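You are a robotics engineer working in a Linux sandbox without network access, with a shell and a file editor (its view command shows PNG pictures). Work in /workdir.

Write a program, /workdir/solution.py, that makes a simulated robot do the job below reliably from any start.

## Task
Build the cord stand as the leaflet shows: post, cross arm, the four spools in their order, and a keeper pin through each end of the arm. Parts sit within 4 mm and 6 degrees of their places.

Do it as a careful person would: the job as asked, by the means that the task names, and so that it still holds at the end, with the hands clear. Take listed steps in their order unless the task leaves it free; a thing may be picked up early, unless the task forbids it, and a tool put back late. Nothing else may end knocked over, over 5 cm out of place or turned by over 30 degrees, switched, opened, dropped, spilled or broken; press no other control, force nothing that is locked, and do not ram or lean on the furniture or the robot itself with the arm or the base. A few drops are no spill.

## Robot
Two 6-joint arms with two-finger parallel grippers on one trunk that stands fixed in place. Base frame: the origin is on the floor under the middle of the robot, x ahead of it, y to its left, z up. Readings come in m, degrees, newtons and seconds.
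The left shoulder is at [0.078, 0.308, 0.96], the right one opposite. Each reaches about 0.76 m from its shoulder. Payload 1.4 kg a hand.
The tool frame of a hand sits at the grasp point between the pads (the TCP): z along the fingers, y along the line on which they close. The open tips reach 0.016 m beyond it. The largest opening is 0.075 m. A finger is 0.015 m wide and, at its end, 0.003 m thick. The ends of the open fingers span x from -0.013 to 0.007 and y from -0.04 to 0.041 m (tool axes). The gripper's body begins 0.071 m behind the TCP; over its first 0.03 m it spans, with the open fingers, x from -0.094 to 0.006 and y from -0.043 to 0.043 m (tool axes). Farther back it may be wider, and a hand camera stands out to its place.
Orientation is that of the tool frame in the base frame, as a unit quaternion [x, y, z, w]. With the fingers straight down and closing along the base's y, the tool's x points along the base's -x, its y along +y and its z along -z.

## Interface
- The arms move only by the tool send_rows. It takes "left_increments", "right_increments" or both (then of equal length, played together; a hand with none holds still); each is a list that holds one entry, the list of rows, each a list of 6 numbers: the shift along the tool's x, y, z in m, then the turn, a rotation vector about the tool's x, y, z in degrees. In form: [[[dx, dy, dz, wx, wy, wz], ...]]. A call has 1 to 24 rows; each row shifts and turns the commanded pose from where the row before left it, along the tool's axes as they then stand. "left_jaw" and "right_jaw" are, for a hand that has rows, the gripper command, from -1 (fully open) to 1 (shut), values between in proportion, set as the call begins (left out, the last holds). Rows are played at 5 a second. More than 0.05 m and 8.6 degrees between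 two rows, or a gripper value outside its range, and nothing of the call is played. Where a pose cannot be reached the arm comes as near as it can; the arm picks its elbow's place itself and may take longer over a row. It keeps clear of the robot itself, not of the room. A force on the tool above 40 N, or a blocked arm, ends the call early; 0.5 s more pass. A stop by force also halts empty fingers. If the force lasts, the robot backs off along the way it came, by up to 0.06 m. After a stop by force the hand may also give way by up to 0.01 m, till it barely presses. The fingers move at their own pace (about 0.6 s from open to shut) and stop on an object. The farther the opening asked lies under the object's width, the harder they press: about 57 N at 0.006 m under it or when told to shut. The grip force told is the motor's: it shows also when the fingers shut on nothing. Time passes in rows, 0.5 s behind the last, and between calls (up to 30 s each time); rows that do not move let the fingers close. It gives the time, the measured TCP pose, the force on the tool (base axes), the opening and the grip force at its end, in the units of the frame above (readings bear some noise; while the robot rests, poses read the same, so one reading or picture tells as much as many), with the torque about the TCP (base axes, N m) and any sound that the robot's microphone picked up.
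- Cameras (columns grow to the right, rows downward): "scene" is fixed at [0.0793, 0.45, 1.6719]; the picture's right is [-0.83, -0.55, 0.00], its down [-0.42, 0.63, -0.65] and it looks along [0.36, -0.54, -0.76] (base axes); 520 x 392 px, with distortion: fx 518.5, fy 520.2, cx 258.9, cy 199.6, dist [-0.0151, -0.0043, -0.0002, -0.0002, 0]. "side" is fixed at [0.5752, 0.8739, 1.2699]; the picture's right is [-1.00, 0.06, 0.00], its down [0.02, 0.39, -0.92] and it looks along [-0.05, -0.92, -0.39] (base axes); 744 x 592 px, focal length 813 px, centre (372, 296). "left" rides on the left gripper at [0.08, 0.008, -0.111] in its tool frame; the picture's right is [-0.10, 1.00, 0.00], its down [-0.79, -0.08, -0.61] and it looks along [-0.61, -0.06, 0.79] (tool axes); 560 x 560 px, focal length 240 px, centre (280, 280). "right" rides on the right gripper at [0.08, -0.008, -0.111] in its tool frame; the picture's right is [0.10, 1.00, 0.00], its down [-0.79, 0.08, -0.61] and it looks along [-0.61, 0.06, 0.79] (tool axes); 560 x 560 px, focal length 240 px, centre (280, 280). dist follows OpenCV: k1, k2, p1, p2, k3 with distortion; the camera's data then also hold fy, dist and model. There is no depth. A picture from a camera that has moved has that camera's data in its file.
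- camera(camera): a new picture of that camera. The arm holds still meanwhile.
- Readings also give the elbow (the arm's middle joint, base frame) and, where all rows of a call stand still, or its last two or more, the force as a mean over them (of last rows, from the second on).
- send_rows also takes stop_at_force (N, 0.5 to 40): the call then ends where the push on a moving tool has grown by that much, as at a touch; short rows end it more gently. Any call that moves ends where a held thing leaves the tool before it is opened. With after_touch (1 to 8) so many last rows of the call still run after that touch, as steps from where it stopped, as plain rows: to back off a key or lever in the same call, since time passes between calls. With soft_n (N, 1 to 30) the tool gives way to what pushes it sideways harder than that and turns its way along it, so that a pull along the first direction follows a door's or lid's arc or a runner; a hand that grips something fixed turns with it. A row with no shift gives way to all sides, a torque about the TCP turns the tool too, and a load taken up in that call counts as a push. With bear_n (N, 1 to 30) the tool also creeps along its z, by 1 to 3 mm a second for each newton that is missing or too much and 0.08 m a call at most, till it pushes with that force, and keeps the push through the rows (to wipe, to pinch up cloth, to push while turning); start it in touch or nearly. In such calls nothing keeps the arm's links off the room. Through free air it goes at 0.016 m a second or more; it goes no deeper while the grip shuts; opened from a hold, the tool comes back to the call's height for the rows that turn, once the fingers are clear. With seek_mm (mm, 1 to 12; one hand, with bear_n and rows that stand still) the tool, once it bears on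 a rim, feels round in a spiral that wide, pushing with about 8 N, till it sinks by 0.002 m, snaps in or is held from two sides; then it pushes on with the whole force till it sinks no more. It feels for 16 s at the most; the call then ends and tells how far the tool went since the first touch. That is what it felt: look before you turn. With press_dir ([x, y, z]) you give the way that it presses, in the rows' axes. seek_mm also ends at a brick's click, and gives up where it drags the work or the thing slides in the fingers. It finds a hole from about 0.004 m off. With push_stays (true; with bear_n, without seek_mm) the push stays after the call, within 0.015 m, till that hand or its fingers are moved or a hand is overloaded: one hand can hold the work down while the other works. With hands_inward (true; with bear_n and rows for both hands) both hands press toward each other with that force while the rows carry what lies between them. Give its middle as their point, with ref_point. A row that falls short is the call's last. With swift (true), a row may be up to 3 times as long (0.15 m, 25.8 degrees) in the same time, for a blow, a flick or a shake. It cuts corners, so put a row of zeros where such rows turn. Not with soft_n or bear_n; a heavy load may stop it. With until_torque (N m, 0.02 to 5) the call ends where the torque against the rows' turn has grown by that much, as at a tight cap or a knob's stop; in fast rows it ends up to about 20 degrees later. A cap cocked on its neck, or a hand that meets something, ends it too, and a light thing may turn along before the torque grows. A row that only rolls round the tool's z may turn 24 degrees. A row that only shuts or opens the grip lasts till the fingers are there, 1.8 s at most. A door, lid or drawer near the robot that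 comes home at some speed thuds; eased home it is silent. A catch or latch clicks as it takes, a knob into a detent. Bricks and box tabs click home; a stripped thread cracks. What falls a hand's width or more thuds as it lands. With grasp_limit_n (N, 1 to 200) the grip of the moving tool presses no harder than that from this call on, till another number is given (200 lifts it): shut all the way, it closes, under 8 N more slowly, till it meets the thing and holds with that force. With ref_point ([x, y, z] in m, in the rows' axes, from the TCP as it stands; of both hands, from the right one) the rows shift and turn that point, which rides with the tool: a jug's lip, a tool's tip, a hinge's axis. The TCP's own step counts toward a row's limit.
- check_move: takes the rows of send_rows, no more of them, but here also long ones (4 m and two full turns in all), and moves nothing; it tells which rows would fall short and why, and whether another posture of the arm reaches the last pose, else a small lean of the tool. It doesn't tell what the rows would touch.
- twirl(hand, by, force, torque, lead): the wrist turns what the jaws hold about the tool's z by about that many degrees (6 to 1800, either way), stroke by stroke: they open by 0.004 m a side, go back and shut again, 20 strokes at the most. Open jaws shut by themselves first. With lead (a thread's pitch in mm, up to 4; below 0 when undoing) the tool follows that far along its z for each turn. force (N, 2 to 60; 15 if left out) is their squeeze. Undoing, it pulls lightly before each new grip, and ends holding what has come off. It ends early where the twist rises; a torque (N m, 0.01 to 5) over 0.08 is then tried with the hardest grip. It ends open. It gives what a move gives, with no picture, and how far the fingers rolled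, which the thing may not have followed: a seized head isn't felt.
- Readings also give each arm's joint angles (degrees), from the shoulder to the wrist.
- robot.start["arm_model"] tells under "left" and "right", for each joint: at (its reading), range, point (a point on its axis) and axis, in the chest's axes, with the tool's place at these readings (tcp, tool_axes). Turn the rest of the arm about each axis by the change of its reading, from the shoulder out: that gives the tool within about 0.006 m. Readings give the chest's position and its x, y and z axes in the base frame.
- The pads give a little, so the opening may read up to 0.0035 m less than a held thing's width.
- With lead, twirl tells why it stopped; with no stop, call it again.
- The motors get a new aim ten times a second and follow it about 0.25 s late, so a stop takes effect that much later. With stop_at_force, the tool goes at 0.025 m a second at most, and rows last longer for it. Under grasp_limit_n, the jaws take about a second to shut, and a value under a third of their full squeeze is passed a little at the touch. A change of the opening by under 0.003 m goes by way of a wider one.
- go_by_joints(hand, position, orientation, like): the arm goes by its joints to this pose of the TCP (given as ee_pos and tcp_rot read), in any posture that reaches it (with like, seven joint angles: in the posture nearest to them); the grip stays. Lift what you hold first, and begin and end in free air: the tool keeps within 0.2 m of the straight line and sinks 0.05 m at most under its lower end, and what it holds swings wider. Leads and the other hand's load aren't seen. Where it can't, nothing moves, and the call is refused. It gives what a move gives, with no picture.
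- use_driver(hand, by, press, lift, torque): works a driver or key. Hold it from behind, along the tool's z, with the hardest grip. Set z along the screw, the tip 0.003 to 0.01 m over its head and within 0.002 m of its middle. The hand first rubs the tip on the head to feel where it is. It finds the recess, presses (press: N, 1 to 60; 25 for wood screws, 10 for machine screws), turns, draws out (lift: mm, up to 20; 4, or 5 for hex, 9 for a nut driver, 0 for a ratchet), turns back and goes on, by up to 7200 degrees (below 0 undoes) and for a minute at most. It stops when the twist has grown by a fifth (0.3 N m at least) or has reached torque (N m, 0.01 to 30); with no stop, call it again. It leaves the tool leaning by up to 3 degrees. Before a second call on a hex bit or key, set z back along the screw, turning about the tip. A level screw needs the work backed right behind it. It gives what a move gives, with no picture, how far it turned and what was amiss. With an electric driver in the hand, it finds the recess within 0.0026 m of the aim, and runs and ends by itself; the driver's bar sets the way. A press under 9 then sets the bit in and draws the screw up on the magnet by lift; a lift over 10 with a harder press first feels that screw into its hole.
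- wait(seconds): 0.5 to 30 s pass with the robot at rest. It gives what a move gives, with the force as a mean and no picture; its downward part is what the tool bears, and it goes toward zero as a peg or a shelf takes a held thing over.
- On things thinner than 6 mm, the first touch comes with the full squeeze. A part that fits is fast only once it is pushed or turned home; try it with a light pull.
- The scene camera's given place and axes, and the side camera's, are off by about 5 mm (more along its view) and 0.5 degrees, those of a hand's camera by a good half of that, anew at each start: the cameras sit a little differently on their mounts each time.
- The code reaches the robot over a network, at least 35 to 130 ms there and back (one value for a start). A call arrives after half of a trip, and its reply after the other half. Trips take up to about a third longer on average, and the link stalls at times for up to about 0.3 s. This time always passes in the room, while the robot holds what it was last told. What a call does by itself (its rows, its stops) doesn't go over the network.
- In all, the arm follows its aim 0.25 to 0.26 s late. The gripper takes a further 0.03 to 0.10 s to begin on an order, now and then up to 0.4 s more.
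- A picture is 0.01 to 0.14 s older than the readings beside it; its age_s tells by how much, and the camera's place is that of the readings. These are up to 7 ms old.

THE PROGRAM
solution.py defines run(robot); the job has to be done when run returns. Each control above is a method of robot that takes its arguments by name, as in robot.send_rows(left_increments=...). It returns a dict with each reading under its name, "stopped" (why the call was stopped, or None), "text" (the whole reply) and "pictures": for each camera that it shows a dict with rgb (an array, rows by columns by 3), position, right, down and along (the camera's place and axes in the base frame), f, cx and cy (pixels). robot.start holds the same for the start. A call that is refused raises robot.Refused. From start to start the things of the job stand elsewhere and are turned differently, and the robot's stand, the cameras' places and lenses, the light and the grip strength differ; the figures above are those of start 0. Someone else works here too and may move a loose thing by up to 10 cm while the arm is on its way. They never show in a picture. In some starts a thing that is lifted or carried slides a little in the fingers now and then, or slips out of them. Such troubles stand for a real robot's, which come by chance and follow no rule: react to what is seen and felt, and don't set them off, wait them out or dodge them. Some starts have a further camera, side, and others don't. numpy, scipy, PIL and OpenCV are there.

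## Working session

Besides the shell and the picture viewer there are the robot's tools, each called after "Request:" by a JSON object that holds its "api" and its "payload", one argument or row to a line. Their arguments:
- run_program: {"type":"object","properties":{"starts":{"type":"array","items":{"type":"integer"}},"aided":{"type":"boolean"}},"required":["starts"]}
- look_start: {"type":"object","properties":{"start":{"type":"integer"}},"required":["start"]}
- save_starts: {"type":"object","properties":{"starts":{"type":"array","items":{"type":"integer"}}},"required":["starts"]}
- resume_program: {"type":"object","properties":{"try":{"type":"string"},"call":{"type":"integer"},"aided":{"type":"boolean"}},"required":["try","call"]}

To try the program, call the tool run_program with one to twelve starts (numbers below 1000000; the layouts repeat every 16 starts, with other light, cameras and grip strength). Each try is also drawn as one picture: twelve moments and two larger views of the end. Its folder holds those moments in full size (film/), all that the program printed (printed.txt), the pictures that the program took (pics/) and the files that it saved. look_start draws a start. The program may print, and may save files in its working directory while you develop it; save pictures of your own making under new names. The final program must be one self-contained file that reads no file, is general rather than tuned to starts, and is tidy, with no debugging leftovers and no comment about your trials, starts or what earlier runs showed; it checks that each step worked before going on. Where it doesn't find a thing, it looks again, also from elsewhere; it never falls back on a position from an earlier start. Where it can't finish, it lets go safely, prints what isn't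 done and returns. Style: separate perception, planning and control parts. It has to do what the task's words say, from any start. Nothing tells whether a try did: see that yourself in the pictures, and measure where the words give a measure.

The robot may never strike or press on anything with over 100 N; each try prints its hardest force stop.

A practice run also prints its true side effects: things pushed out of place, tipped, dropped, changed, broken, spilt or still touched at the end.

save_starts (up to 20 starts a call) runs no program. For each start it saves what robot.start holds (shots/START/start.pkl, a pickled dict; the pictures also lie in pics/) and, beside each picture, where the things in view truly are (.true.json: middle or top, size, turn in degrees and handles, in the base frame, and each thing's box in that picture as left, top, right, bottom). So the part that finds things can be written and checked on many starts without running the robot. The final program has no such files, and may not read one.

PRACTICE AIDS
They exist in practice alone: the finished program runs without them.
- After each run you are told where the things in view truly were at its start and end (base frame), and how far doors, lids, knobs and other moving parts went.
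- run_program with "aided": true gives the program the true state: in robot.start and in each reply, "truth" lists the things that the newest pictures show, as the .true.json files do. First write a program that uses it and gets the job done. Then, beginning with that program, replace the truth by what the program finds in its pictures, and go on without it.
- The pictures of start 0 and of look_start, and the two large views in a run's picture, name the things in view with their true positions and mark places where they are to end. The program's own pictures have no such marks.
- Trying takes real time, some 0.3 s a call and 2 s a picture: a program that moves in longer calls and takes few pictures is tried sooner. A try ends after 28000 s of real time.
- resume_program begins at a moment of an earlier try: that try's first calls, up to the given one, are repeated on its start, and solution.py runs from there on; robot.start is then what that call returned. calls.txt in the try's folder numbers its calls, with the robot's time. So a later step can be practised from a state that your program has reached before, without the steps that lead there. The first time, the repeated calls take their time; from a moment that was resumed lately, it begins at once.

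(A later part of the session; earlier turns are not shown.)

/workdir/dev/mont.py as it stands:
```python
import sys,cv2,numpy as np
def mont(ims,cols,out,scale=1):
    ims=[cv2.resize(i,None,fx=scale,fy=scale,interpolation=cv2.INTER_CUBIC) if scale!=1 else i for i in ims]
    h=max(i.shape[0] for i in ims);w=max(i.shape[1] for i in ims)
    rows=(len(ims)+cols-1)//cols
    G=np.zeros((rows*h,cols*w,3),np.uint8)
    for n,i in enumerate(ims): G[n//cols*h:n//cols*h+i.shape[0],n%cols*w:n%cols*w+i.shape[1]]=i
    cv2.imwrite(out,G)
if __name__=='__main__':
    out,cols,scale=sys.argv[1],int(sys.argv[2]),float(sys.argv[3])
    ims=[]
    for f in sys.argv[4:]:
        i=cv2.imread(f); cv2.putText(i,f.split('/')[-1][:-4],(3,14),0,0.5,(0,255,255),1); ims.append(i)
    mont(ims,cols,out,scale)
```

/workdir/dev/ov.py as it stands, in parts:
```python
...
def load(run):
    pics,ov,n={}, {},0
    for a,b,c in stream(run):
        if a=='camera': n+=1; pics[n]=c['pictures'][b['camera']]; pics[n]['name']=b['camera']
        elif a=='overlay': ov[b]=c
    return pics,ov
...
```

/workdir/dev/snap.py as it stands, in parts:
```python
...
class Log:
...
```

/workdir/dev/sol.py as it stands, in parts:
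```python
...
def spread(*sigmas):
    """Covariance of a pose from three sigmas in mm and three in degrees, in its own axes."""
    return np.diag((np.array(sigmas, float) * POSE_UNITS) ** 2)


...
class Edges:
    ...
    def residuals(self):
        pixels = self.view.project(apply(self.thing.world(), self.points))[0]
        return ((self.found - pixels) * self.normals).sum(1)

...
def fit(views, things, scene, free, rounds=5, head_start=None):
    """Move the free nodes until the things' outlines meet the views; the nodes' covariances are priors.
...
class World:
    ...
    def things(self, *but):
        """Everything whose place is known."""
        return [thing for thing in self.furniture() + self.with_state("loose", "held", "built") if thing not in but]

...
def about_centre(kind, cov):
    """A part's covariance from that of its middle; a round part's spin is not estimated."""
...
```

```bash
cd /workdir && sed -n 1950,2380p v/final_1.py
```

```text
                    break
                if not fresh:
                    best, bound = self._leg(*keys[:2], total), total
                    break
                for key in fresh:
                    if self._work_out(*key) > 0.5:
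                        break
        return best

    def _leg(self, take, give, cost):
        twins = self.part.kind.twins
        place, hand, grip, twin = give
        return Leg(self.bodies[hand], self.grips.width[grip], self.visits[take], self.visits[give],
                   self.places[0] @ twins[take[3]], self.places[place] @ twins[twin], place == 1, cost)


class Planner:
    """Chooses hands, grips, resting places and viewpoints."""

    def __init__(self, world, bodies):
        self.world, self.bodies, self.seats = world, bodies, leaflet_seats(world)
        self.grips = {part.kind.name: Grips(part.kind) for part in world.parts[:3] + world.pins[:1]}
        self.setbacks = {body: [] for body in bodies.values()}

    @contextlib.contextmanager
    def trying(self, body, visit):
        """If something goes wrong within this, the visit and those like it cost more from then on."""
        try:
            yield
        except Trouble as trouble:
            self.setbacks[body].append((visit.tool, 0.6 if isinstance(trouble, Changed) else 2.5))
            raise

    def wariness(self, body, tools):
        """The cost of tool poses for being like those at which something went wrong."""
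        return sum(cost * np.exp(-(norm(tools[..., 3] - T[:, 3]) / 0.03) ** 2
                                 - ((tools - T)[..., :3] ** 2).sum((-1, -2)) / 2 / (25 * DEG) ** 2)
                   for T, cost in self.setbacks[body])

    def obstacles(self, *but):
        """What stands on and around the table."""
        things = [thing for thing in self.world.things(*but) if thing not in self.world.with_state("held")]
        return things + [TRUNK, self.world.wall] + [self.world.leaflet] * (self.world.leaflet is not None)

    def space(self, body):
        """The room that is there just now, with the other arm where it stands."""
        other = self.other(body)
        return Space(body, self.obstacles() + other.berth(other.q) + [other.held] * (other.held is not None))

    def path(self, body, goal):
        """Postures that lead an arm to a goal, clear of everything; None if there is no way."""
        if np.isnan(goal).any():
            return None
        search = PathSearch(self.space(body), goal)
        path = search.overhead()
        return search.roundabout() if path is None else path

    def parking(self, body):
        """The tool's pose for an arm that is out of the way, beside the board."""
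        sign, wall = SIDES[body.side], self.world.board.T[1, 3] - BOARD_TO_WALL * MM
        return shift(0.28, max(0.49 * sign, wall + 0.17), 1.0) @ turn(2, 15 * sign) @ turn(1, 180)

    def other(self, body):
        return next(b for b in self.bodies.values() if b is not body)

    @contextlib.contextmanager
    def _foreseeing(self, seat):
        """Within this, the stand is built up to a seat. Gives the obstacles as they are at present."""
        saved = [(part, part.T, part.parent, part.state) for part in self.world.parts]
        present = {thing: thing for thing in self.obstacles()}
        for earlier in self.seats[:self.seats.index(seat)]:
            part = earlier.parts[0]
            if len(earlier.parts) == 1 and part.state == "loose":
                present[part] = Node(part.T, None, part.shape)
                part.T, part.parent, part.state = earlier.T, earlier.base, "built"
        try:
            yield present
        finally:
            for part, *before in saved:
                part.T, part.parent, part.state = before

    def way(self, part, seat, stops=(0, 1, 2)):
        """The next leg for a part whose turn it is, or None."""
        obstacles = self.obstacles(part)
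        return WaySearch(self, part, seat, obstacles, obstacles).first_leg(stops)

    def seat_for(self, part):
        return next(seat for seat in self.seats if part in seat.parts and seat.tenant() is None)

    def way_aside(self, part):
        """A leg to a resting place for a part whose turn is yet to come, or None."""
        seat = self.seat_for(part)
        with self._foreseeing(seat) as present:
            now = [node for thing, node in present.items() if thing is not part]
            return WaySearch(self, part, seat, now, self.obstacles(part)).first_leg((1, 2))

    def best_moved_before(self, part, seat):
        """Whether a part is hard to take in its turn, and easier before this seat is filled than ever after."""
        own, costs = self.seat_for(part), []
        for stage in reversed(self.seats[self.seats.index(seat):self.seats.index(own) + 1]):
            with self._foreseeing(stage):
                costs.append(WaySearch(self, part, own, *[self.obstacles(part)] * 2).cost_to_take())
            if costs[0] < 3.2:
                return False
        return costs[-1] < min(costs[0] - 1.5, min(costs[:-1], default=0) - 0.2)

    def stroke(self, part):
        """How shut fingertips can roll a spool nearer that lies far out; None if they can't."""
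        centre, axis = part.centre(), part.T[:3, 2]
        if part not in self.world.spools or abs(axis[2]) > 0.3:
            return None
        options, obstacles = [], self.obstacles(part)
        for body in self.bodies.values():
            outward = (centre - body.chain.base) * (1, 1, 0)
            stroke = Stroke(body, centre, axis, unit(outward))
            rolled = apply(moved(part.T, stroke.roll + 2 * MM * EZ), part.shape.probes)
            if norm(outward) > 0.6 and clearance(rolled, obstacles) > 0:
                options.append((stroke.choose_posture(Space(body, obstacles)), stroke))
        cost, stroke = min(options, key=lambda option: option[0], default=(np.inf, None))
        return stroke if cost < np.inf else None

    def resting_places(self, part, obstacles):
        """Free, level places on the board and the poses in which the part can be left there."""
        world, random, places = self.world, np.random.default_rng(3), []
        others = [thing for thing in obstacles if thing not in (world.table, world.board)]
        choices = list(itertools.product((-0.09, -0.03, 0.03, 0.085), np.arange(-0.30, 0.31, 0.04),
                                         part.kind.rests[:part.kind.steady], range(0, 360, 30)))
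        random.shuffle(choices)
        for x, y, rest, yaw in sorted(choices, key=lambda c: abs(c[1]) * random.uniform()):
            T = world.board.T @ shift(x, y) @ turn(2, yaw) @ rest.T
            points = apply(T, part.shape.probes)
            wider = points + 8 * MM * unit(points - points.mean(0))
            if np.abs(world.ground(wider) - world.board.T[2, 3]).max() < 1 * MM:
                T = world.set_down(T, part.shape)
                if clearance(apply(T, part.shape.probes), others) > 24 * MM:
                    places.append(T)
            if len(places) == 60:
                break
        return places

    def viewpoint(self, body, points, distance, dislike, keep_off=(), limit=np.inf):
        """A posture from which the hand's camera sees some points, and its cost; (None, inf) if there is none.

        dislike gives the costs of lines of sight, which have to stay under the limit. keep_off are
        further obstacles, which hide nothing.
        """
        aim = unit(body.mount[:3, :3] @ (0, -0.33, 1))
        tools = pose(spin(2, np.arange(0, 360, 15)[:, None, None] * DEG)
                     @ spin(1, np.arange(102, 226, 12)[:, None] * DEG)
                     @ spin(2, np.arange(-90, 91, 30) * DEG)).reshape(-1, 4, 4)
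        sights = tools[:, :3, :3] @ aim
        eyes = np.mean(points, 0) - distance * sights
        q = body.model.ik(moved(tools, eyes - apply(tools, body.mount[:3, 3])))
        costs = strain(body.model.margin(q)) + dislike(sights) + 0.15 * np.nan_to_num(norm(q - body.q))
        screens = self.obstacles() + self.other(body).pieces()
        space = Space(body, self.space(body).obstacles + list(keep_off))
        no_path = []
        for k in np.argsort(costs)[:400]:
            if costs[k] >= limit or len(no_path) > 2:
                break
            to = points - eyes[k]
            if (all(norm(q[k] - tried) > 0.7 for tried in no_path)
                    and (cast(screens, eyes[k], unit(to))[0] > norm(to) - 0.012).all()
                    and space.room(q[k]) > 10 * MM):
                if PathSearch(self.space(body), q[k]).overhead() is not None:
                    return q[k], costs[k]
                no_path.append(q[k])
        return None, np.inf

    def watchpoint(self, body, holder, postures, points, axis):
        """Where a free hand can watch an insertion across the sight of the holder, who takes these postures.

        The plain board or table should lie behind what is watched.
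        """
        own = unit(np.cross(axis, points[0] - holder.eye.world()[:3, 3]))
        swept = [piece for q in postures for piece in holder.berth(q)]
        board = self.world.board.T

        def dislike(sights):
            behind = points[0] + sights * (points[0, 2] - board[2, 3]) / np.maximum(-sights[:, 2:], 0.01)
            beyond = np.abs(apply(inv(board), behind)[:, :2]) - np.array(BOARD_HALF) * MM
            return (5 * (1 - norm(np.cross(own, np.cross(axis, sights)))) + 2 * (sights[:, 2] + 0.55) ** 2
                    + np.clip(beyond.max(1) / 0.08, 0, 1.2))

        best, least = None, np.inf
        for distance, price in ((0.21, 0), (0.26, 0.5), (0.33, 1.2)):
            if least > price + 0.5:
                q, cost = self.viewpoint(body, points, distance, dislike, swept, least - price)
                best, least = (best, least) if q is None else (q, cost + price)
        return best


# ============================================================================
# CONTROL
# ============================================================================

class Arm:
    """Drives one arm. Its joints are soft and stick, so the command leads them by their friction."""

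    # Per joint: a constant, and a part that grows with the torque of the arm's weight.
    FRICTION = np.array([[0.44, 0.30, 0.57, 0.53, 0.65, 0.59], [0, 0.15, 0.08, 0.46, 0.25, 0]]) * DEG
    DROOP = np.array([[0, 0.04, -0.15, -0.07, 0.02, 0], [0, -0.05, 0, -0.26, -0.67, -0.45]]) * DEG
    STIFFNESS = np.array([80.0, 80, 80, 10, 10, 10])
    STILL = np.array([0.04, 0.04, 0.05, 0.09, 0.11, 0.2]) * DEG
    FAST, SLOW = 0.030, 0.008

    def __init__(self, robot, body, bodies):
        self.robot, self.body, self.bodies = robot, body, bodies
        self.learned, self.command = np.zeros((2, 6)), None

    def _lead(self, q):
        """How far the command has to lead each joint when that turns backward, and forward."""
        torque = self.body.chain.weight_torque(q)
        friction = self.FRICTION[0] + self.FRICTION[1] * np.abs(torque)
        return self.DROOP[0] + self.DROOP[1] * torque + np.outer([-1, 1], friction) + self.learned

    def _read(self, reply):
        for body in self.bodies.values():
            body.read(reply)

    def _anchor(self):
        """Rows count from the commanded pose, so set that to a known one where the arm stands."""
        T = self.body.chain.fk(self.body.motors + self._lead(self.body.q).mean(0))
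        try:
            self._read(self.robot.go_by_joints(hand=self.body.side, position=T[:3, 3].tolist(),
                                               orientation=Rotation.from_matrix(T[:3, :3]).as_quat().tolist()))
        except self.robot.Refused:
            pass
        self.command = T

    def _send(self, poses, **options):
        """Command these poses one after another; Trouble if the robot stops or falls short."""
        side, rows, last = self.body.side, [], self.command
        for T in poses:
            x = gap(last, T)
            count = int(max(norm(x[:3]) / 0.047, norm(x[3:]) / (8.2 * DEG))) + 1
            between = nudge(last, np.linspace(0, 1, count + 1)[:, None] * x)
            rows += (gap(between[:-1], between[1:]) / np.repeat([1, DEG], 3)).tolist()
            last = T
        for first in range(0, len(rows), 24):
            self.command = None
            reply = self.robot.send_rows(**{side + "_increments": [rows[first:first + 24]]}, **options)
            self._read(reply)
            if "commanded pose is now the measured one" in f"{reply['stopped']} {reply['text']}":
                raise Blocked(f"the {side} arm was blocked")
            if reply["stopped"] or "out of reach" in reply["text"]:
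                raise Trouble(f"the {side} arm was stopped: {reply['stopped'] or 'out of reach'}")
        self.command = last

    def follow(self, path, pace=FAST, push=None, touching=False):
        """Go through true joint angles at a pace (m a row), slowly near both ends.

        push is a force and the point of the tool frame at which the hand is to exert it.
        """
        body = self.body
        if self.command is None:
            self._anchor()
        path = np.vstack([body.q, path])
        if np.isnan(path).any():
            raise Trouble("a pose is out of reach")
        steps = gap(body.chain.fk(path[:-1]), body.chain.fk(path[1:]))
        length = np.r_[0, np.cumsum(np.maximum(norm(steps[:, :3]), 0.28 * norm(steps[:, 3:])) + 1e-9)]
        along = np.linspace(0, length[-1], 200)
        rows = np.cumsum(along[1] / np.minimum(pace, self.SLOW + 0.4 * np.minimum(along, along[::-1])))
        marks = np.interp(np.linspace(0, rows[-1], int(rows[-1]) + 2)[1:], rows, along)
        at, way, commands = body.q.copy(), np.zeros(6), []
        for q in np.stack([np.interp(marks, length, column) for column in path.T], 1):
            moves = np.abs(q - at) > self.STILL
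            way[moves], at[moves] = np.sign(q - at)[moves], q[moves]
            aim = at - body.model.bend(body.torque(at), np.where(way == 0, body.slack, way))
            torque = -body.load_torque(at)
            if push is not None:
                torque += push[0] @ body.chain.jacobian(at, push[1])[:3]
            lead = self._lead(at)
            middle = aim + lead.mean(0) + torque / self.STIFFNESS
            commands.append(middle + way * (lead[1] - lead[0]) / 2)
        before = body.motors
        self._send(body.chain.fk(np.array(commands + commands[-1:] * 3 + [middle])))
        if not touching and push is None:
            self._learn(aim - body.motors, way, np.abs(body.motors - before) < self.STILL)

    def _learn(self, short, way, stuck):
        """Adapt the lead to how far each joint fell short; more than friction explains calls for a new anchor."""
        if np.abs(short).max() > 1.6 * DEG:
            self.learned, self.command = np.zeros((2, 6)), None
            return
        gain = np.where(stuck, 0.8, np.where(np.abs(short) > 0.4 * DEG, 0.5, 0.2))
        change = np.array([way < 0, way > 0]) * gain * np.clip(short, -0.7 * DEG, 0.7 * DEG)
        self.learned = np.clip(0.93 * self.learned + change, -0.9 * DEG, 0.9 * DEG)

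    def straight(self, T, pace=SLOW, **options):
        self.follow(self.body.model.ik(line(self.body.tool.T, T)[1:]), pace, **options)

    def reach(self, T, within, point=ORIGIN, free=ORIGIN, tries=4):
        """Go straight to a pose and correct till a point of the tool is there. Along free, less care is taken."""
        for _ in range(tries):
            miss = apply(self.body.tool.T, point) - apply(T, point)
            miss -= 0.7 * free * (miss @ free)
            if norm(miss) < within and norm(gap(self.body.tool.T, T)[3:]) < 1.2 * DEG:
                return
            self.straight(T)

    def jaws(self, opening):
        """Open the fingers so far, or shut them for 0."""
        if self.command is None:
            self._anchor()
        jaw = float(np.clip(1 - 2 * opening / WIDEST, -1, 1))
        self._send([self.command] * 4, **{self.body.side + "_jaw": jaw}, grasp_limit_n=200)


# ----------------------------------------------------------------------------
# Both arms: moving about, looking, taking and putting down
# ----------------------------------------------------------------------------

# Points of the board's left half to look at (m), each with a line of sight.
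FIRST_SIGHTS = (((0.0, 0.27), (0.35, 0.1, -1)), ((0.03, 0.08), (0.5, -0.45, -1)), ((0.08, 0.2), (0.8, -0.1, -1)))
MORE_SIGHTS = (((-0.15, 0.12), (0, -0.3, -1)), ((-0.12, 0.4), (0, 0.3, -1)), ((0.18, 0.05), (0.8, -0.6, -1)),
               ((0.18, 0.35), (0.8, 0.3, -1)), ((-0.04, 0.05), (0.4, -1, -0.6)), ((0.0, 0.5), (0.3, 0.5, -1)))
EMPTY = 1.2 * MM


class Crew:
    """The two arms with their cameras."""

    def __init__(self, robot):
        self.world = World()
        self.bodies = {side: Body(robot.start, side) for side in SIDES}
        self.arms = {body: Arm(robot, body, self.bodies) for body in self.bodies.values()}
        self.eyes = Eyes(robot, self.world, self.bodies)
        self.planner = Planner(self.world, self.bodies)
        self.last_view = None

    def go(self, body, q):
        """Bring an arm to a posture by a free path."""
        path = self.planner.path(body, q)
        if path is None:
            raise Trouble(f"no free path for the {body.side} arm")
        self.arms[body].follow(path)

    def open(self, body, opening):
        if abs(opening - body.opening) > 2 * MM:
            self.arms[body].jaws(opening)

    def park(self, body):
        T = self.planner.parking(body)
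        if norm(body.tool.T[:3, 3] - T[:3, 3]) > 0.04:
            self.go(body, body.model.ik(T))

    def make_way(self, body):
        """Park the other arm; if this one bars its path, this one goes first."""
        try:
            self.park(self.planner.other(body))
        except Trouble:
            self.park(body)
            self.park(self.planner.other(body))

    def rise(self, body):
        """Lift a hand above whatever may lie on the table unseen."""
        height = self.world.board.T[2, 3] + 0.12 - body.tool.T[2, 3]
        if height > 0.02:
            with contextlib.suppress(Trouble):
                self.go(body, self.planner.space(body).raised(body.q, height))

    def look(self, body):
        """A placed picture from a hand; what it shows of the loose parts is taken in."""
        view = self.eyes.look(body.side) or self.eyes.look(body.side)
        if view is None:
            raise Trouble(f"the {body.side} camera's picture could not be placed")
        self.eyes.review(view)
        self.last_view = view
        return view

    def look_at(self, body, point, wish, distance=0.38):
        """A placed picture of a point, about along a wished line of sight; None if the hand can't get one."""
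        with contextlib.suppress(Trouble):
            self.make_way(body)
            q, _ = self.planner.viewpoint(body, np.array([point + 0.03 * EZ]), distance,
                                          lambda sights: 4 * norm(sights - unit(wish)) ** 2)
            if q is not None:
                self.go(body, q)
                return self.look(body)
        return None

    def tour(self, sights):
        """Pictures of the whole table, each half by its own hand."""
        for side, sign in SIDES.items():
            for (x, y), wish in sights:
                point = apply(self.world.board.T, (x, y * sign, -0.03))
                yield self.look_at(self.bodies[side], point, np.array(wish) * (1, sign, 1))

    def survey(self):
        """Find the board and the parts; the pictures also teach each arm where it truly is."""
        world = self.world
        views = self.eyes.find_board(False) or self.eyes.find_board(True)
        if not views:
            raise Trouble("the board was not found")
        Finder(world, views).find(world.post)
        views += self.tour(FIRST_SIGHTS)
        world.post.state = "lost"
        finder = Finder(world, [view for view in views if view is not None])
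        world.leaflet = finder.leaflet()
        for part in world.parts:
            finder.find(part)

    def _more_views(self, part):
        """Ever more pictures in which a lost part may show, the cheapest first."""
        yield [self.last_view]
        for body in self.arms:
            self.rise(body)
        yield [self.eyes.look(name) for name in self.eyes.fixed]
        if part.cov is not None:
            point = part.centre()
            point[2] = min(point[2], self.world.board.T[2, 3] + 0.07)
            for body in sorted(self.arms, key=lambda body: norm(body.chain.base - point)):
                outward = unit((point - body.chain.base) * (1, 1, 0))
                for swing in (0, 50, -50):
                    sight = spin(2, swing * DEG) @ outward * (0.5 + abs(swing) / 100) - EZ
                    yield [self.look_at(body, point, sight, 0.3)]
        for view in self.tour(FIRST_SIGHTS + MORE_SIGHTS):
            yield [view]

    def search(self, part):
        """Look for a lost part from one place after another. True if it was found."""
        views = []
        for more in self._more_views(part):
            more = [view for view in more if view is not None]
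            views = views[-3:] + more
            if more and (part.seat and self.eyes.find_in_seat(more, part) or Finder(self.world, views).find(part)):
                return True
        return False
```

```bash
cd /workdir && sed -n 2380,2790p v/final_1.py
```

```text
    def notice_drops(self):
        """A hand whose fingers now shut on nothing has lost its part."""
        for body, arm in self.arms.items():
            if body.held is not None:
                with contextlib.suppress(Trouble):
                    arm.jaws(0)
                if body.opening < EMPTY:
                    body.held.hang_on(None)
                    body.held.state, body.held, self.last_view = "lost", None, None

    def grip(self, part, leg):
        """Bring the open fingers round a loose part, correcting by sight, and shut them."""
        body, arm, kind = leg.body, self.arms[leg.body], part.kind
        tool, away = leg.take.tool, leg.take.away
        grip = inv(leg.source) @ tool
        nearby = [other for other in self.world.with_state("loose") if norm(other.centre() - part.centre()) < 0.2]
        self.make_way(body)
        self.open(body, min(body.opening, leg.take.opening))
        self.go(body, body.model.ik(moved(tool, away)))
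        self.open(body, leg.take.opening)
        for share in (0.4, 0.0):
            self.look(body)
            if any(other.state == "lost" for other in nearby):
                raise Changed("a part has been moved")
            tool = nearest_twin(kind, part.T, leg.source) @ grip
            change = gap(leg.take.tool, tool)
            if norm(change[:3]) > 6 * MM or norm(change[3:]) > 8 * DEG:
                raise Changed(f"the {part.name} lies otherwise than planned")
            arm.reach(moved(tool, share * away), 1.5 * MM if share else 1 * MM, 10 * MM * EZ)
        off = gap(body.tool.T, tool) * (1, 0, 1, 0, 1, 0)
        arm.jaws(0)
        self.last_view = None
        if abs(body.opening - leg.width) > 5.5 * MM or body.opening < EMPTY:
            arm.jaws(leg.take.opening)
            arm.straight(moved(tool, away), touching=True)
            self.look(body)
            raise Trouble(f"the fingers missed the {part.name}")
        part.T, part.state, body.held = nudge(np.eye(4), off) @ inv(grip), "held", part
        part.parent, part.cov = body.tool, grip_doubt(kind, part.T, 1.3, 2.5)

    def take(self, part, leg):
        with self.planner.trying(leg.body, leg.take):
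            self.grip(part, leg)
        self.arms[leg.body].straight(moved(leg.body.tool.T, LIFT * EZ), touching=True)

    def roll_nearer(self, part, stroke):
        """Roll a far spool toward the robot; it then has to be found anew."""
        body, centre = stroke.body, part.centre()
        self.make_way(body)
        self.open(body, 0)
        self.go(body, body.model.ik(stroke.poses[0]))
        with contextlib.suppress(Trouble):
            self.look(body)
        if part.state == "lost" or norm(part.centre() - centre) > 10 * MM:
            raise Changed(f"the {part.name} lies otherwise than planned")
        poses = moved(stroke.poses, part.centre() - centre)
        self.arms[body].reach(poses[0], 2 * MM, tries=2)
        part.state, self.last_view = "lost", None
        self.arms[body].follow(body.model.ik(poses[1:]), 3 * MM, touching=True)

    def release(self, body, visit):
        """Open the fingers and back off; the part counts as loose where it was let go."""
        part, arm = body.held, self.arms[body]
        arm.jaws(min(visit.opening, WIDEST))
        part.hang_on(None)
        part.state, body.held, self.last_view = "loose", None, None
        part.cov = loose_doubt(part.kind, part.T, 1.5, 3)
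        with contextlib.suppress(Trouble):
            arm.straight(moved(body.tool.T, visit.away), touching=True)

    def put_down(self, part, leg):
        """Leave the held part at a resting place."""
        body, arm = leg.body, self.arms[leg.body]
        self.make_way(body)
        self.go(body, body.model.ik(moved(leg.give.tool, 0.035 * EZ)))
        self.eyes.measure([self.look(body)], part)
        tool = nearest_twin(part.kind, leg.target, leg.give.tool @ part.T) @ inv(part.T)
        change = gap(leg.give.tool, tool)
        if norm(change[:3]) > 6 * MM or norm(change[3:]) > 8 * DEG:
            raise Changed(f"the {part.name} has slid in the fingers")
        arm.reach(moved(tool, 4 * MM * EZ), 1.5 * MM)
        arm.straight(moved(tool, -1 * MM * EZ), touching=True)
        self.release(body, leg.give)
        part.seat = None
        self.look(body)

    def abandon(self, body):
        """Set the held part down just as it hangs in the hand: on a free spot, or else right below."""
        part, arm, world = body.held, self.arms[body], self.world
        points = np.vstack([apply(part.T, part.shape.probes), finger_probes(body.opening), HAND_PROBES])
        spots = [apply(T, part.shape.centre) for T in self.planner.resting_places(part, self.planner.obstacles())]
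        for spot in sorted(spots, key=lambda spot: norm(spot - part.centre()))[:15] + [part.centre()]:
            tool = moved(body.tool.T, spot - part.centre())
            tool = moved(tool, (world.ground(apply(tool, points)) - apply(tool, points)[:, 2]).max() * EZ)
            with contextlib.suppress(Trouble):
                self.go(body, body.model.ik(moved(tool, 0.035 * EZ)))
                arm.straight(tool, touching=True)
                break
        self.release(body, Visit(body.tool.T, STAND_OFF * EZ, body.opening + 15 * MM, 0))
        part.state, part.seat = "lost", None


# ----------------------------------------------------------------------------
# Fitting one part
# ----------------------------------------------------------------------------

class Fitting:
    """Brings a held part into its seat while the other hand's camera watches from the side."""

    def __init__(self, crew, part, leg, seat):
        self.crew, self.part, self.leg, self.seat = crew, part, leg, seat
        self.body, self.arm, self.watcher = leg.body, crew.arms[leg.body], None
        self.twin = inv(seat.goal()) @ leg.target
        self.axis = seat.goal()[:3, 2]

    def tool_at(self, out, square=False):
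        """The tool's pose with the part so far out of its seat."""
        return moved(self.seat.goal(out, square), self.seat.lift * EZ) @ self.twin @ inv(self.part.T)

    def tip(self):
        """The part's leading point, in the tool frame."""
        return apply(self.part.T @ inv(self.twin), self.seat.tip)

    def miss(self):
        """How far the leading point is from its place: to the side, and out."""
        miss = (apply(self.body.tool.T, self.tip()) - apply(self.tool_at(0), self.tip())) @ self.seat.goal()[:3, :3]
        return norm(miss[:2]), miss[2]

    def views(self):
        """New pictures, and whether the thing that carries the seat showed in them."""
        views = []
        for body in filter(None, (self.body, self.watcher)):
            with contextlib.suppress(Trouble):
                views.append(self.crew.look(body))
        if not views or self.seat.base not in self.crew.world.parts:
            return views, bool(views)
        return views, (self.crew.eyes.measure(views, self.seat.base) or 0) >= FITS

    def inspect(self):
        """Measure the seat and the held part. True if both were seen."""
        views, seen = self.views()
        share = self.crew.eyes.measure(views, self.part) if views else 0
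        return seen and (share is None or share >= FITS)

    def post_watcher(self):
        crew, seat, other = self.crew, self.seat, self.crew.planner.other(self.body)
        home = self.tool_at(seat.let_go)
        tools = [self.tool_at(seat.depth), self.tool_at(seat.depth / 2), home, moved(home, self.leg.give.away)]
        postures = [q for q in self.body.model.ik(np.array(tools)) if not np.isnan(q).any()]
        points = np.array([apply(seat.goal(seat.depth + out), seat.tip) for out in (0.003, 0.015)])
        q = crew.planner.watchpoint(other, self.body, postures, points, self.axis)
        if q is not None:
            with contextlib.suppress(Trouble):
                crew.go(other, q)
                self.watcher = other

    def check_room(self):
        """The part may have slid in the fingers; the hand must still fit where it has to go."""
        change = gap(self.leg.give.tool, self.tool_at(self.seat.let_go))
        if norm(change[:3]) > 9 * MM or norm(change[3:]) > 10 * DEG:
            raise Changed(f"the {self.part.name} has slid in the fingers")

    def align(self):
        """Hold the leading point just before the mouth of the seat."""
        seat = self.seat
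        for _ in range(3):
            self.check_room()
            self.arm.reach(self.tool_at(seat.depth + 3.5 * MM), seat.slack, self.tip(), self.axis, 6)
            if self.inspect() and self.miss()[0] < 1.3 * seat.slack + 0.3 * MM:
                return

    def enter(self):
        """Try to go in; True if the pictures show that the part did."""
        seat = self.seat
        self.part.seat = seat
        self.arm.straight(self.tool_at(seat.depth - 10 * MM), 4 * MM, touching=True)
        self.crew.world.foot.cov += spread(0.3, 0.3, 0, 0, 0, 0.2)
        seen = self.inspect()
        aside, out = self.miss()
        return seen and out < seat.depth - 6 * MM and aside < 5 * MM

    def draw_back(self, clear):
        """Move straight out of the seat until the leading point is so far clear of its mouth."""
        way = self.seat.depth + clear - self.miss()[1]
        if way > 1 * MM:
            self.arm.straight(moved(self.body.tool.T, self.axis * way), touching=True)

    def slide_home(self):
        """Go in by short moves, so that a jam builds up little force, and push the part home."""
        seat, arm, body = self.seat, self.arm, self.body
        for _ in range(9):
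            stop = max(self.miss()[1] - 22 * MM, seat.let_go)
            arm.straight(self.tool_at(stop, square=True), 5 * MM, touching=True)
            if self.miss()[1] > stop + 6 * MM:
                self.inspect()
            elif stop == seat.let_go:
                break
        for share in (1, 1.5, 2) if seat.force else ():
            with contextlib.suppress(Blocked):
                arm.straight(moved(body.tool.T, -self.axis * np.clip(self.miss()[1] + 1 * MM, 1 * MM, 10 * MM)),
                             push=(-self.axis * share * seat.force, self.tip()))
            arm.straight(body.tool.T, touching=True)
            self.inspect()
            if self.miss()[1] < 1.2 * MM:
                break

    def finish(self):
        """The part is in its seat: bring it home, let go, and see where it is."""
        self.part.seat = self.seat
        with contextlib.suppress(Trouble):
            self.slide_home()
        self.crew.release(self.body, self.leg.give)
        self.part.state = "lost"
        views, _ = self.views()
        if views:
            self.crew.eyes.find_in_seat(views, self.part)

    def run(self):
        crew, body, seat = self.crew, self.body, self.seat
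        crew.make_way(body)
        crew.go(body, body.model.ik(self.tool_at(seat.depth + HOVER + 0.01)))
        self.post_watcher()
        self.inspect()
        try:
            for _ in range(6):
                self.align()
                if self.enter():
                    break
                self.draw_back(5 * MM)
                self.inspect()
            else:
                raise Trouble(f"the {self.part.name} did not enter")
        except Trouble:
            with contextlib.suppress(Trouble):
                self.draw_back(HOVER + 0.01)
            raise
        self.finish()
        with contextlib.suppress(Trouble):
            crew.make_way(body)


# ----------------------------------------------------------------------------
# The job
# ----------------------------------------------------------------------------

class Job:
    """Fills the seats in the leaflet's order."""

    def __init__(self, robot):
        self.crew = Crew(robot)
        self.world, self.planner = self.crew.world, self.crew.planner
        self.missing, self.weighed = set(), set()

    def find_lost_parts(self, seat):
        """Search for all lost parts; one that stays missing is searched for again when its turn comes."""
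        for part in self.world.with_state("lost"):
            wanted = part in seat.parts or part in seat.base.chain()
            if (wanted or part not in self.missing) and not self.crew.search(part):
                self.missing.add(part)

    def carry_aside(self, part, leg):
        self.crew.take(part, leg)
        with self.planner.trying(leg.body, leg.give):
            self.crew.put_down(part, leg)

    def forestall(self, seat):
        """Move a part early that the growing stand would shut in. True if there was one."""
        stand = inv(self.world.foot.world())
        for part in self.world.with_state("loose"):
            x, y, _ = apply(stand, part.centre())
            case = seat, part, round(x / 0.01), round(y / 0.01)
            if part.kind.round and part not in seat.parts and x > -0.1 and abs(y) < 0.2 and case not in self.weighed:
                leg = self.planner.way_aside(part) if self.planner.best_moved_before(part, seat) else None
                if leg is not None:
                    self.carry_aside(part, leg)
                    return True
                self.weighed.add(case)
        return False

    def make_room(self, parts):
        """Move a neighbour away from parts that can't be reached. True if there was one."""
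        for part, other in itertools.product(parts, self.world.with_state("loose")):
            near = other.shape.distance(apply(inv(other.T) @ part.T, part.shape.probes)).min() < 0.04
            leg = self.planner.way_aside(other) if near and other not in parts else None
            if leg is not None:
                self.carry_aside(other, leg)
                return True
        return False

    def fetch(self, seat):
        """Take the part that has the best way to a seat."""
        parts = [part for part in seat.parts if part.state == "loose"]
        if not parts:
            raise Trouble(f"the {seat.parts[0].name} was not found")
        options = [(part, leg) for part in parts if (leg := self.planner.way(part, seat)) is not None]
        part, leg = min(options, key=lambda option: option[1].cost, default=(parts[0], None))
        stroke = self.planner.stroke(part) if leg is None or leg.cost > 12 else None
        if stroke is not None:
            self.crew.roll_nearer(part, stroke)
        elif leg is not None:
            self.crew.take(part, leg)
        elif not self.make_room(parts):
            for part in parts:
                part.state, self.crew.last_view = "lost", None
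            raise Trouble(f"the {seat.parts[0].name} can't be reached")

    def deliver(self, part, seat, regrip):
        """Bring the held part to its seat, or to where it can be taken anew."""
        if part in seat.parts:
            leg = self.planner.way(part, seat, (1, 2) if regrip else (0, 1, 2))
        else:
            leg = self.planner.way_aside(part)
        if leg is None:
            self.crew.abandon(next(body for body in self.crew.arms if body.held is part))
            return
        with self.planner.trying(leg.body, leg.give):
            if leg.final:
                Fitting(self.crew, part, leg, seat).run()
            else:
                self.crew.put_down(part, leg)

    def reseat(self, seat):
        """Grip a built-in part again and bring it home, square to the foot."""
        part = seat.tenant()
        leg = self.planner.way(part, seat, (0,))
        if leg is None:
            raise Trouble(f"the {seat.name} can't be pushed home")
        part.hang_on(None)
        part.state = "loose"
        try:
            self.crew.grip(part, leg)
        except Trouble:
            part.state = "lost"
            raise
        Fitting(self.crew, part, leg, seat).finish()

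    def fill(self, seat):
        """Do one thing after another until a part sits in the seat."""
        troubles = with_this_grip = 0
        for _ in range(40):
            try:
                for part in self.world.with_state("held"):
                    self.deliver(part, seat, regrip=with_this_grip >= 2)
                    break
                else:
                    with_this_grip = 0
                    self.find_lost_parts(seat)
                    if seat.filled():
                        return
                    if seat.tenant() is not None:
                        self.reseat(seat)
                    elif not self.forestall(seat):
                        self.fetch(seat)
            except Trouble as trouble:
                troubles, with_this_grip = troubles + 1, with_this_grip + 1
                if troubles > 12:
                    raise
                self.crew.notice_drops()
        raise Trouble(f"the {seat.name} could not be brought to its place")

    def audit(self):
        """Look at the finished stand from both sides; a part that doesn't show in its seat is lost."""
        crew, world = self.crew, self.world
        views = [crew.look_at(crew.bodies[side], world.arm.centre(), (0.8, -0.5 * sign, -0.8), 0.27)
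                 for side, sign in SIDES.items()]
        views = [view for view in views if view is not None]
        for part in world.parts[1:] if views else ():
            share = crew.eyes.measure(views, part)
            if share is not None and share < 0.35 and part.kind.round:
                part.state = "lost"

    def askew(self):
        """Whether the cross arm stands turned within its play by more than is good for the pins' places."""
        return abs(gap(self.world.arm.seat.goal(square=True), self.world.arm.world())[5]) > 1.4 * DEG

    def run(self):
        self.crew.survey()
        for _ in range(4):
            for seat in self.planner.seats:
                self.fill(seat)
            self.audit()
            if self.askew():
                with contextlib.suppress(Trouble):
                    self.reseat(self.planner.seats[1])
            elif not self.undone():
                return

    def undone(self):
        return [seat.name for seat in self.planner.seats if not seat.filled()]

    def withdraw(self):
        """Set down whatever is still held, and take the hands away."""
        for body in sorted(self.crew.arms, key=lambda body: body.held is None):
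            with contextlib.suppress(Trouble):
                if body.held is not None:
                    self.crew.abandon(body)
        for body in list(self.crew.arms) * 2:
            with contextlib.suppress(Trouble):
                self.crew.park(body)


def run(robot):
    job = Job(robot)
    try:
        job.run()
    except Trouble as trouble:
        print(f"Giving up: {trouble}.")
    job.withdraw()
    print("Not in place: " + ", ".join(job.undone()) + "." if job.undone() else "The cord stand is built.")
```

```bash
cd /workdir && for r in 020 022; do grep -h "measure black spool held" runs/${r}_*/notes.txt; done | awk '{for(i=1;i<=NF;i++) if($i=="held") print $(i+1)}' | sort -n | tr '\n' ' '; echo; echo; grep -h "TROUBLE" runs/020_*/notes.txt runs/022_*/notes.txt | sed 's/^\[[^]]*\] //' | sort | uniq -c | sort -rn; grep -n "note(" src/*.py | cut -c1-200
```

```text
0.5 0.52 0.52 0.53 0.53 0.55 0.56 0.57 0.58 0.58 0.58 0.58 0.58 0.58 0.58 0.59 0.59 0.59 0.59 0.59 0.59 0.59 0.59 0.6 0.6 0.6 0.61 0.61 0.61 0.61 0.61 0.61 0.62 0.62 0.62 0.62 0.63 0.63 0.64 0.64 0.64 0.65 0.65 0.65 0.65 0.66 0.66 0.66 0.67 0.67 0.67 0.67 0.67 0.67 0.68 0.68 0.68 0.68 0.68 0.69 0.69 0.69 0.69 0.7 0.7 0.7 0.7 0.7 0.7 0.7 0.7 0.7 0.7 0.71 0.72 0.72 0.72 0.84 0.87 

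      5 TROUBLE a part has been moved
      4 TROUBLE the keeper pin lies otherwise than planned
      2 TROUBLE the right arm was blocked
      2 TROUBLE the left arm was blocked
      2 TROUBLE the black spool has slid in the fingers
      1 TROUBLE the left arm was stopped: out of reach
      1 TROUBLE the keeper pin has slid in the fingers
      1 TROUBLE the green spool lies otherwise than planned
      1 TROUBLE the green spool has slid in the fingers
      1 TROUBLE the cross arm lies otherwise than planned
src/f_eyes.py:344:            note("FOOT", share, length, support(sets, foot), gap(last, foot.T) / POSE_UNITS)
src/f_eyes.py:400:                    note("      colours", part.name, colours, afar)
src/f_eyes.py:419:        note("   in seat", share, len(results), gap(seat.T, T) / POSE_UNITS)
src/g_plan.py:528:        note("   roundabout") if path is None else None
src/g_plan.py:578:        note("   ease", part.name, np.array(costs))
src/g_plan.py:664:        note("   watch cost", least)
src/h_arm.py:96:            note("ANCHOR", short / DEG)
src/i_job.py:266:        note("   miss", (apply(self.body.tool.T, self.tip()) - apply(self.tool_at(0), self.tip())) @ self.seat.goal()[:3, :3] / MM, gap(self.tool_at(0), self.body.tool.T)[3:] / DEG, s
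src/i_job.py:280:        note("watcher", q is not None, self.watcher is not None)
src/i_job.py:303:        note("entered", np.array(self.miss()) / MM, self.body.force)
src/i_job.py:320:            note("slid", np.array(self.miss()) / MM, body.force)
src/i_job.py:329:            note("pushed", np.array(self.miss()) / MM, body.force)
src/i_job.py:403:                    note("forestall", part.name, leg.body.side, leg.cost)
src/i_job.py:430:            note("fetch", part.name, leg.body.side, leg.final, leg.cost, "width", leg.width / MM, leg.take.cost, leg.give.cost)
src/i_job.py:443:        note("deliver", part.name, leg and (leg.body.side, leg.final, round(leg.cost, 1)))
src/i_job.py:480:                        note("RESULT", seat.name, gap(seat.T, seat.tenant().T) / POSE_UNITS)
src/i_job.py:487:                note("TROUBLE", trouble)
src/i_job.py:502:            note("audit", part.name, share, gap(part.seat.T, part.T) / POSE_UNITS)
src/i_job.py:516:            note("askew", gap(self.world.arm.seat.goal(square=True), self.world.arm.world()) / POSE_UNITS)
src/i_job.py:537:def note(*words):
```

```bash
cd /workdir && cat dev/t_show.py; cat dev/ed.py; cat dev/build.py; ls dev; ls runs/021_start91; head -30 runs/021_start91/calls.txt
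```

```text
from snap import *
ims=[]
for a in sys.argv[1:]:
    run,n,name,r=a.split(','); L=Log(run); W,V,p=L.get(int(n),name,-1)
    p.cov=p.cov+about_centre(p.kind,spread(.5,.5,.5,1,1,1)); sets,_=fit(V,[p],W.things(),[p],4)
    for v,e in zip(V,sets): ims.append(picture(v,sets,p.centre(),int(r),380,'%s %.0f/%.0f'%(run[-3:],*e.tally())))
mont(ims,4,'/workdir/v/ov.png')
def sub(f,a,b,n=1):
    p='/workdir/src/'+f; s=open(p).read(); assert s.count(a)>=1,(f,a); assert n==0 or s.count(a)==n,(f,a,s.count(a)); open(p,'w').write(s.replace(a,b))
import glob,sys,os
ROOT=os.path.dirname(os.path.dirname(os.path.abspath(__file__)))
def source(upto='z'): return ''.join(open(f).read() for f in sorted(glob.glob(ROOT+'/src/*.py')) if os.path.basename(f)[0]<=upto)
if __name__=='__main__':
    s=source(); open(ROOT+'/dev/sol.py','w').write(s)
    open(ROOT+'/solution.py','w').write(s+''.join('\n\n'+open(f).read() for f in sys.argv[1:]))
an1.py
an10.py
an11.py
an12.py
an13.py
an14.py
an15.py
an16.py
an17.py
an18.py
an19.py
an2.py
an3.py
an4.py
an5.py
an6.py
an7.py
an8.py
an9.py
base0.py
build.py
cal1.py
cal2.py
cal3.py
calls.py
colour0.py
crop.py
draw.py
ed.py
final.py
fing.py
fing2.py
fits.py
job.py
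lib.py
mkresume.sh
models_cal.py
mont.py
ov.py
p0_math.py
p1_kin.py
p2_shapes.py
p4_fit.py
path.py
play.py
replay.py
resume.py
slips.py
snap.py
sol.py
t0.py
t0b.py
t_col.py
t_col2.py
t_far.py
t_far2.py
t_label.py
t_pin.py
t_pin2.py
t_pin3.py
t_plan.py
t_route.py
t_route2.py
t_show.py
t_start.py
t_why.py
t_zone.py
tail.py
tr.py
w2.py
wall.py
where.py
wire.py
wire2.py
x_fric.py
x_noise.py
x_rig.py
calls.txt
film
film.png
pics
printed.txt
solution.py
1 0.7 s camera
2 0.8 s camera
3 3.8 s go_by_joints
4 7.8 s send_rows
5 8.7 s go_by_joints
6 13.2 s send_rows
7 13.3 s camera
8 17.2 s send_rows
9 17.3 s camera
10 20.3 s send_rows
11 20.4 s camera
12 25.2 s send_rows
13 30.5 s send_rows
14 30.6 s camera
15 34.1 s send_rows
16 34.2 s camera
17 38.1 s send_rows
18 38.2 s camera
19 60.8 s send_rows
20 64.9 s send_rows
21 65.0 s camera
22 67.7 s send_rows
23 67.8 s camera
24 70.0 s send_rows
25 71.7 s send_rows
26 73.3 s send_rows
27 75.9 s send_rows
28 79.2 s send_rows
29 86.6 s send_rows
30 88.2 s send_rows
```

```bash
cd /workdir/dev && cat snap.py | head -60; grep -H "measure black spool held 0.5[0-7] \|measure black spool held 0.5 " ../runs/02[02]_*/notes.txt | cut -c1-160; grep -H "blocked\|out of reach" ../runs/02[02]_*/notes.txt | grep TROUBLE
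```

```text
import sys; sys.path.insert(0,'/workdir/dev')
from sol import *
import ov
from mont import mont
np.set_printoptions(precision=2,suppress=True,linewidth=200)
SHAPES=[FINGER_SHAPES[1],FINGER_SHAPES[-1],*LINKS,PALM,CAMERA]
class Log:
    def __init__(s,run):
        s.pics,s.snaps,n={}, [],0
        for a,b,c in ov.stream(run):
            if a=='camera': n+=1; s.pics[n]=dict(c['pictures'][b['camera']],name=b['camera'],truth=c.get('truth'))
            elif a=='snap': c['n']=b; s.snaps.append(c)
        s.W=World()
    def load(s,d):
        W=s.W; W.board.T=d['board']; W.foot.T,W.foot.cov=d['foot'][1:]
        for p,(state,Tw,T,cov) in zip(W.parts,d['parts']):
            p.state,p.T,p.cov=state,T,cov; p.parent=None if np.allclose(Tw,T) else Node(Tw@inv(T))
        V=[]
        for n,eye,t0,robot in d['views']:
            pic=dict(s.pics[n],rgb=cv2.imdecode(s.pics[n]['rgb'],1)); v=View(pic,Node(eye),[Node(T,None,SHAPES[k]) for T,k in robot]); v.tones+=t0-v.tones[0,0]; v.number=n; V.append(v)
        return W,V,W.parts[d['part']]
    def get(s,n,name,k=0): return s.load([d for d in s.snaps if d['n']==n and name in s.W.parts[d['part']].name][k])
def picture(view,sets,at,r,size=560,label=''):
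    c=view.project(at)[0]; sc=size/(2*r)
    M=np.array([[sc,0,size/2-c[0]*sc],[0,sc,size/2-c[1]*sc]]); im=cv2.warpAffine(np.uint8(np.clip(view.rgb,0,255))[...,::-1].copy(),M,(size,size),flags=cv2.INTER_CUBIC)
    f=lambda p: np.int32((np.clip(p,-999,2000)*sc+M[:,2])*16)
    for e in sets:
        if e.view is view:
            for a,b,t,x in zip(view.project(apply(e.thing.world(),e.points))[0],e.found,e.trust,e.residuals()):
                col=(0,255,0) if t>.2 and abs(x)<1 else (0,0,255) if t>.2 else (255,0,255)
                if t>.2 and abs(x)>=1: cv2.line(im,f(a),f(b),col,1,cv2.LINE_AA,4)
                cv2.circle(im,f(a),14,col,-1,cv2.LINE_AA,4)
    cv2.putText(im,f'{view.number} {label}',(4,16),0,.55,(0,255,255),1); return im
def edges(view,things,scene):
    S=[Edges(view,t,scene) for t in things]
    for e in S: e.search(np.ones(len(e.points)))
    return S
def pair(L,n,name,k=-1):
    """both views with the holder's tool as a shared node"""
    W,V,p=L.get(n,name,k); own=V[0]; tool=Node(own.robot[-1].T,cov=spread(2,2,2,.5,.5,.5))
    own.eye.hang_on(tool); F=own.robot[-3:-1]
    for f in F+[own.robot[-1]]: f.hang_on(tool)
    if p.state=='held': p.hang_on(tool)
    if len(V)>1: V[1].robot[:2]=F; V[1].eye.cov=spread(2,2,2,.5,.5,.5)
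    return W,V,p,tool,F
../runs/020_start81/notes.txt:[154  310s p50]       measure black spool held 0.5 469 [ 0.2 -0.  -0.   0.1 -0.1  0. ]
../runs/020_start90/notes.txt:[148  327s p48]       measure black spool held 0.57 443 [-0.1 -0.  -0.   0.   0.1  0. ]
../runs/022_start104/notes.txt:[145  311s p46]       measure black spool held 0.56 447 [-0.2  0.2 -0.5 -0.3 -0.3  0. ]
../runs/022_start104/notes.txt:[161  338s p51]       measure black spool held 0.52 394 [ 0.1  0.  -0.  -0.  -0.   0. ]
../runs/022_start106/notes.txt:[167  376s p53]       measure black spool held 0.52 453 [ 0.1 -0.  -0.  -0.  -0.2  0. ]
../runs/022_start107/notes.txt:[161  338s p54]       measure black spool held 0.53 486 [-0.1 -0.  -0.1 -0.1  0.3 -0. ]
../runs/022_start109/notes.txt:[178  368s p60]       measure black spool held 0.55 566 [-0.  -0.  -0.1  0.   0.1  0. ]
../runs/022_start111/notes.txt:[167  354s p50]       measure black spool held 0.53 459 [ 0.1 -0.  -0.1  0.   0.2  0. ]
../runs/020_start54/notes.txt:[ 71  150s p24] TROUBLE the right arm was blocked
../runs/020_start84/notes.txt:[234  478s p77] TROUBLE the left arm was stopped: out of reach
../runs/020_start89/notes.txt:[293  616s p83] TROUBLE the left arm was blocked
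../runs/022_start103/notes.txt:[231  437s p78] TROUBLE the left arm was blocked
../runs/022_start105/notes.txt:[ 69  158s p24] TROUBLE the right arm was blocked
```

```bash
cd /workdir/dev && cat > t_black.py <<'E'
from snap import *
import glob, collections
from multiprocessing import Pool
N='ANY TABLE BOARD WOOD PLATE STEEL HOLE YELLOW HAND RED BLACK BLUE GREEN RED_CORD BLACK_CORD BLUE_CORD GREEN_CORD'.split()
def one(run):
    L=Log(run); out=collections.defaultdict(lambda:np.zeros(2))
    for d in L.snaps:
        p=L.W.parts[d['part']]
        if p.name.startswith('black') and d['parts'][d['part']][0]=='held':
            W,V,p=L.load(d); p.cov=p.cov+about_centre(p.kind,spread(.5,.5,.5,1,1,1)); sets,_=fit(V,[p],W.things(),[p],4)
            for e in sets:
                f=(np.abs(e.residuals())<1)&(e.trust>.2)
                for i,o,w,ff in zip(e.inner,e.outer,e.weights,f): out[N[i],N[o]]+=8*w*np.array([ff,1])
    return dict(out)
if __name__=='__main__':
    runs=[r.split('/')[-1] for r in sorted(glob.glob('/workdir/runs/02[02]_*'))]
    tot=collections.defaultdict(lambda:np.zeros(2))
    for o in Pool(6).map(one,runs):
        for k,v in o.items(): tot[k]+=v
    for k,v in sorted(tot.items(),key=lambda kv:-kv[1][1]): print(k,round(v[0]/v[1],2),int(v[1]))
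E
nproc; sed -n 1,15p ov.py; time python t_black.py
```

```text
2
"""ov.py RUN n[,x,y,r] ... -> v/ov.png : pictures with the last fitted edges"""
import sys,pickle,cv2,numpy as np,glob
sys.path.insert(0,'/workdir/dev')
from mont import mont
def stream(run):
    f=open(glob.glob(f'/workdir/runs/{run}*')[0]+'/log.pkl','rb')
    while True:
        try: yield pickle.load(f)
        except Exception: return
def load(run):
    pics,ov,n={}, {},0
    for a,b,c in stream(run):
        if a=='camera': n+=1; pics[n]=c['pictures'][b['camera']]; pics[n]['name']=b['camera']
        elif a=='overlay': ov[b]=c
    return pics,ov
('BLACK', 'TABLE') 0.93 9659
('BLACK', 'BOARD') 0.95 9071
('BLACK_CORD', 'BLACK') 0.2 8723
('BLACK', 'BLACK_CORD') 0.41 8461
('HOLE', 'BLACK') 0.83 7836
('BLACK', 'HAND') 0.19 5609
('BLACK_CORD', 'HAND') 0.23 4250
('BLACK', 'WOOD') 0.9 3357
('BLACK', 'ANY') 0.82 2832
('BLACK', 'STEEL') 0.95 1077
('BLACK_CORD', 'TABLE') 0.52 866
('BLACK_CORD', 'BOARD') 0.82 750
('BLACK', 'PLATE') 0.86 719
('BLACK', 'RED') 0.82 434
('BLACK', 'BLUE') 0.72 218
('BLACK', 'BLUE_CORD') 0.91 180
('BLACK_CORD', 'BLUE') 0.95 156
('BLACK', 'GREEN') 0.92 123
('BLACK_CORD', 'BLUE_CORD') 0.85 90
('BLACK_CORD', 'WOOD') 0.7 81
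('BLACK_CORD', 'ANY') 0.92 74
('BLACK', 'GREEN_CORD') 0.88 66
('BLACK_CORD', 'PLATE') 0.51 59
('BLACK', 'YELLOW') 1.0 31
('BLACK_CORD', 'GREEN') 1.0 6
('BLACK_CORD', 'STEEL') 1.0 2
real	0m17.738s
user	0m31.885s
sys	0m2.069s
```

```bash
cd /workdir && for f in "020_start54 71" "020_start89 293" "022_start103 231" "022_start105 69"; do set -- $f; echo == $1; grep -n -B5 -A4 "TROUBLE the .* arm was blocked" runs/$1/notes.txt | cut -c1-330; done
```

```text
== 020_start54
49-[ 65  139s p24]       measure black spool loose 0.59 121 [-0.1  0.   0.   0.1  0.1  0. ]
50-[ 65  139s p24]       colours black spool 0.44 True
51-[ 69  146s p24]       reach 4 calls, miss [1.1 0.3 2.2] [-0.   0.2  0. ]
52-[ 70  147s p24]    jaws right 33.7
53-[ 71  150s p24] text stopped in row 10 (right hand): the held thing left the tool; the commanded pose is now the measured one 
54:[ 71  150s p24] TROUBLE the right arm was blocked
55-[ 73  152s p24]    jaws right 0.0
56-[ 75  155s p25] look scene True 0.96 1274 [0. 0. 0. 0. 0. 0.]
57-[ 76  155s p26] look side True 0.97 1711 [0. 0. 0. 0. 0. 0.]
58-[ 76  155s p26] find cross arm  True [ 138.1 -225.9   15.9]
== 020_start89
149-[285  601s p82]       reach 4 calls, miss [-0.3 -0.8  2.1] [ 0.1  0.3 -0.1]
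150-[290  608s p83]       reach 4 calls, miss [-1.7  4.9 -4.6] [ 0.1 -0.7  0. ]
151-[291  610s p83]    jaws left 11.5
152-[292  612s p83] deliver keeper pin ('left', True, np.float64(1.2))
153-[293  616s p83] text stopped in row 13 (left hand): the held thing left the tool; the commanded pose is now the measured one heard: thud
154:[293  616s p83] TROUBLE the left arm was blocked
155-[295  619s p83]    jaws left 0.0
156-[296  619s p84] look scene True 0.95 1572 [0. 0. 0. 0. 0. 0.]
157-[297  619s p85] look side True 0.93 616 [0. 0. 0. 0. 0. 0.]
158-[297  619s p85] find keeper pin  True [ -37.7 -195.8    6.1]
== 022_start103
128-[220  409s p76]    in seat 0.86 1 [ 1.5  0.2  0.6 -0.1  0.2  0. ]
129-[222  417s p76] RESULT black spool [ 1.5  0.2  0.6 -0.1  0.2  0. ]
130-[222  417s p76] fetch blue spool left True 0.58 width 44.0 0.49 0.08
131-[230  435s p78]    jaws left 44.5
132-[231  437s p78] text stopped in row 10 (left hand): the held thing left the tool; the commanded pose is now the measured one 
133:[231  437s p78] TROUBLE the left arm was blocked
134-[233  439s p78]    jaws left 0.0
135-[235  442s p79] look scene True 0.98 694 [0. 0. 0. 0. 0. 0.]
136-[236  442s p80] look side True 0.92 608 [0. 0. 0. 0. 0. 0.]
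137-[236  442s p80] find blue spool  False False
== 022_start105
35-[ 53  125s p22] fetch cross arm right True 0.2 width 34.0 0.0 0.0
36-[ 62  146s p23]       reach 4 calls, miss [1.1 0.4 0.7] [-0.1  0.2 -0. ]
37-[ 67  153s p24]    jaws right 33.8
38-[ 68  155s p24] deliver cross arm ('right', True, np.float64(0.1))
39-[ 69  158s p24] text stopped in row 10 (right hand): the held thing left the tool; the commanded pose is now the measured one 
40:[ 69  158s p24] TROUBLE the right arm was blocked
41-[ 71  160s p24]    jaws right 0.0
42-[ 72  160s p25] look scene True 0.98 812 [0. 0. 0. 0. 0. 0.]
43-[ 73  160s p26] look side True 0.96 1273 [0. 0. 0. 0. 0. 0.]
44-[ 73  160s p26] find cross arm  True [  72.3 -258.3   19.1]
```

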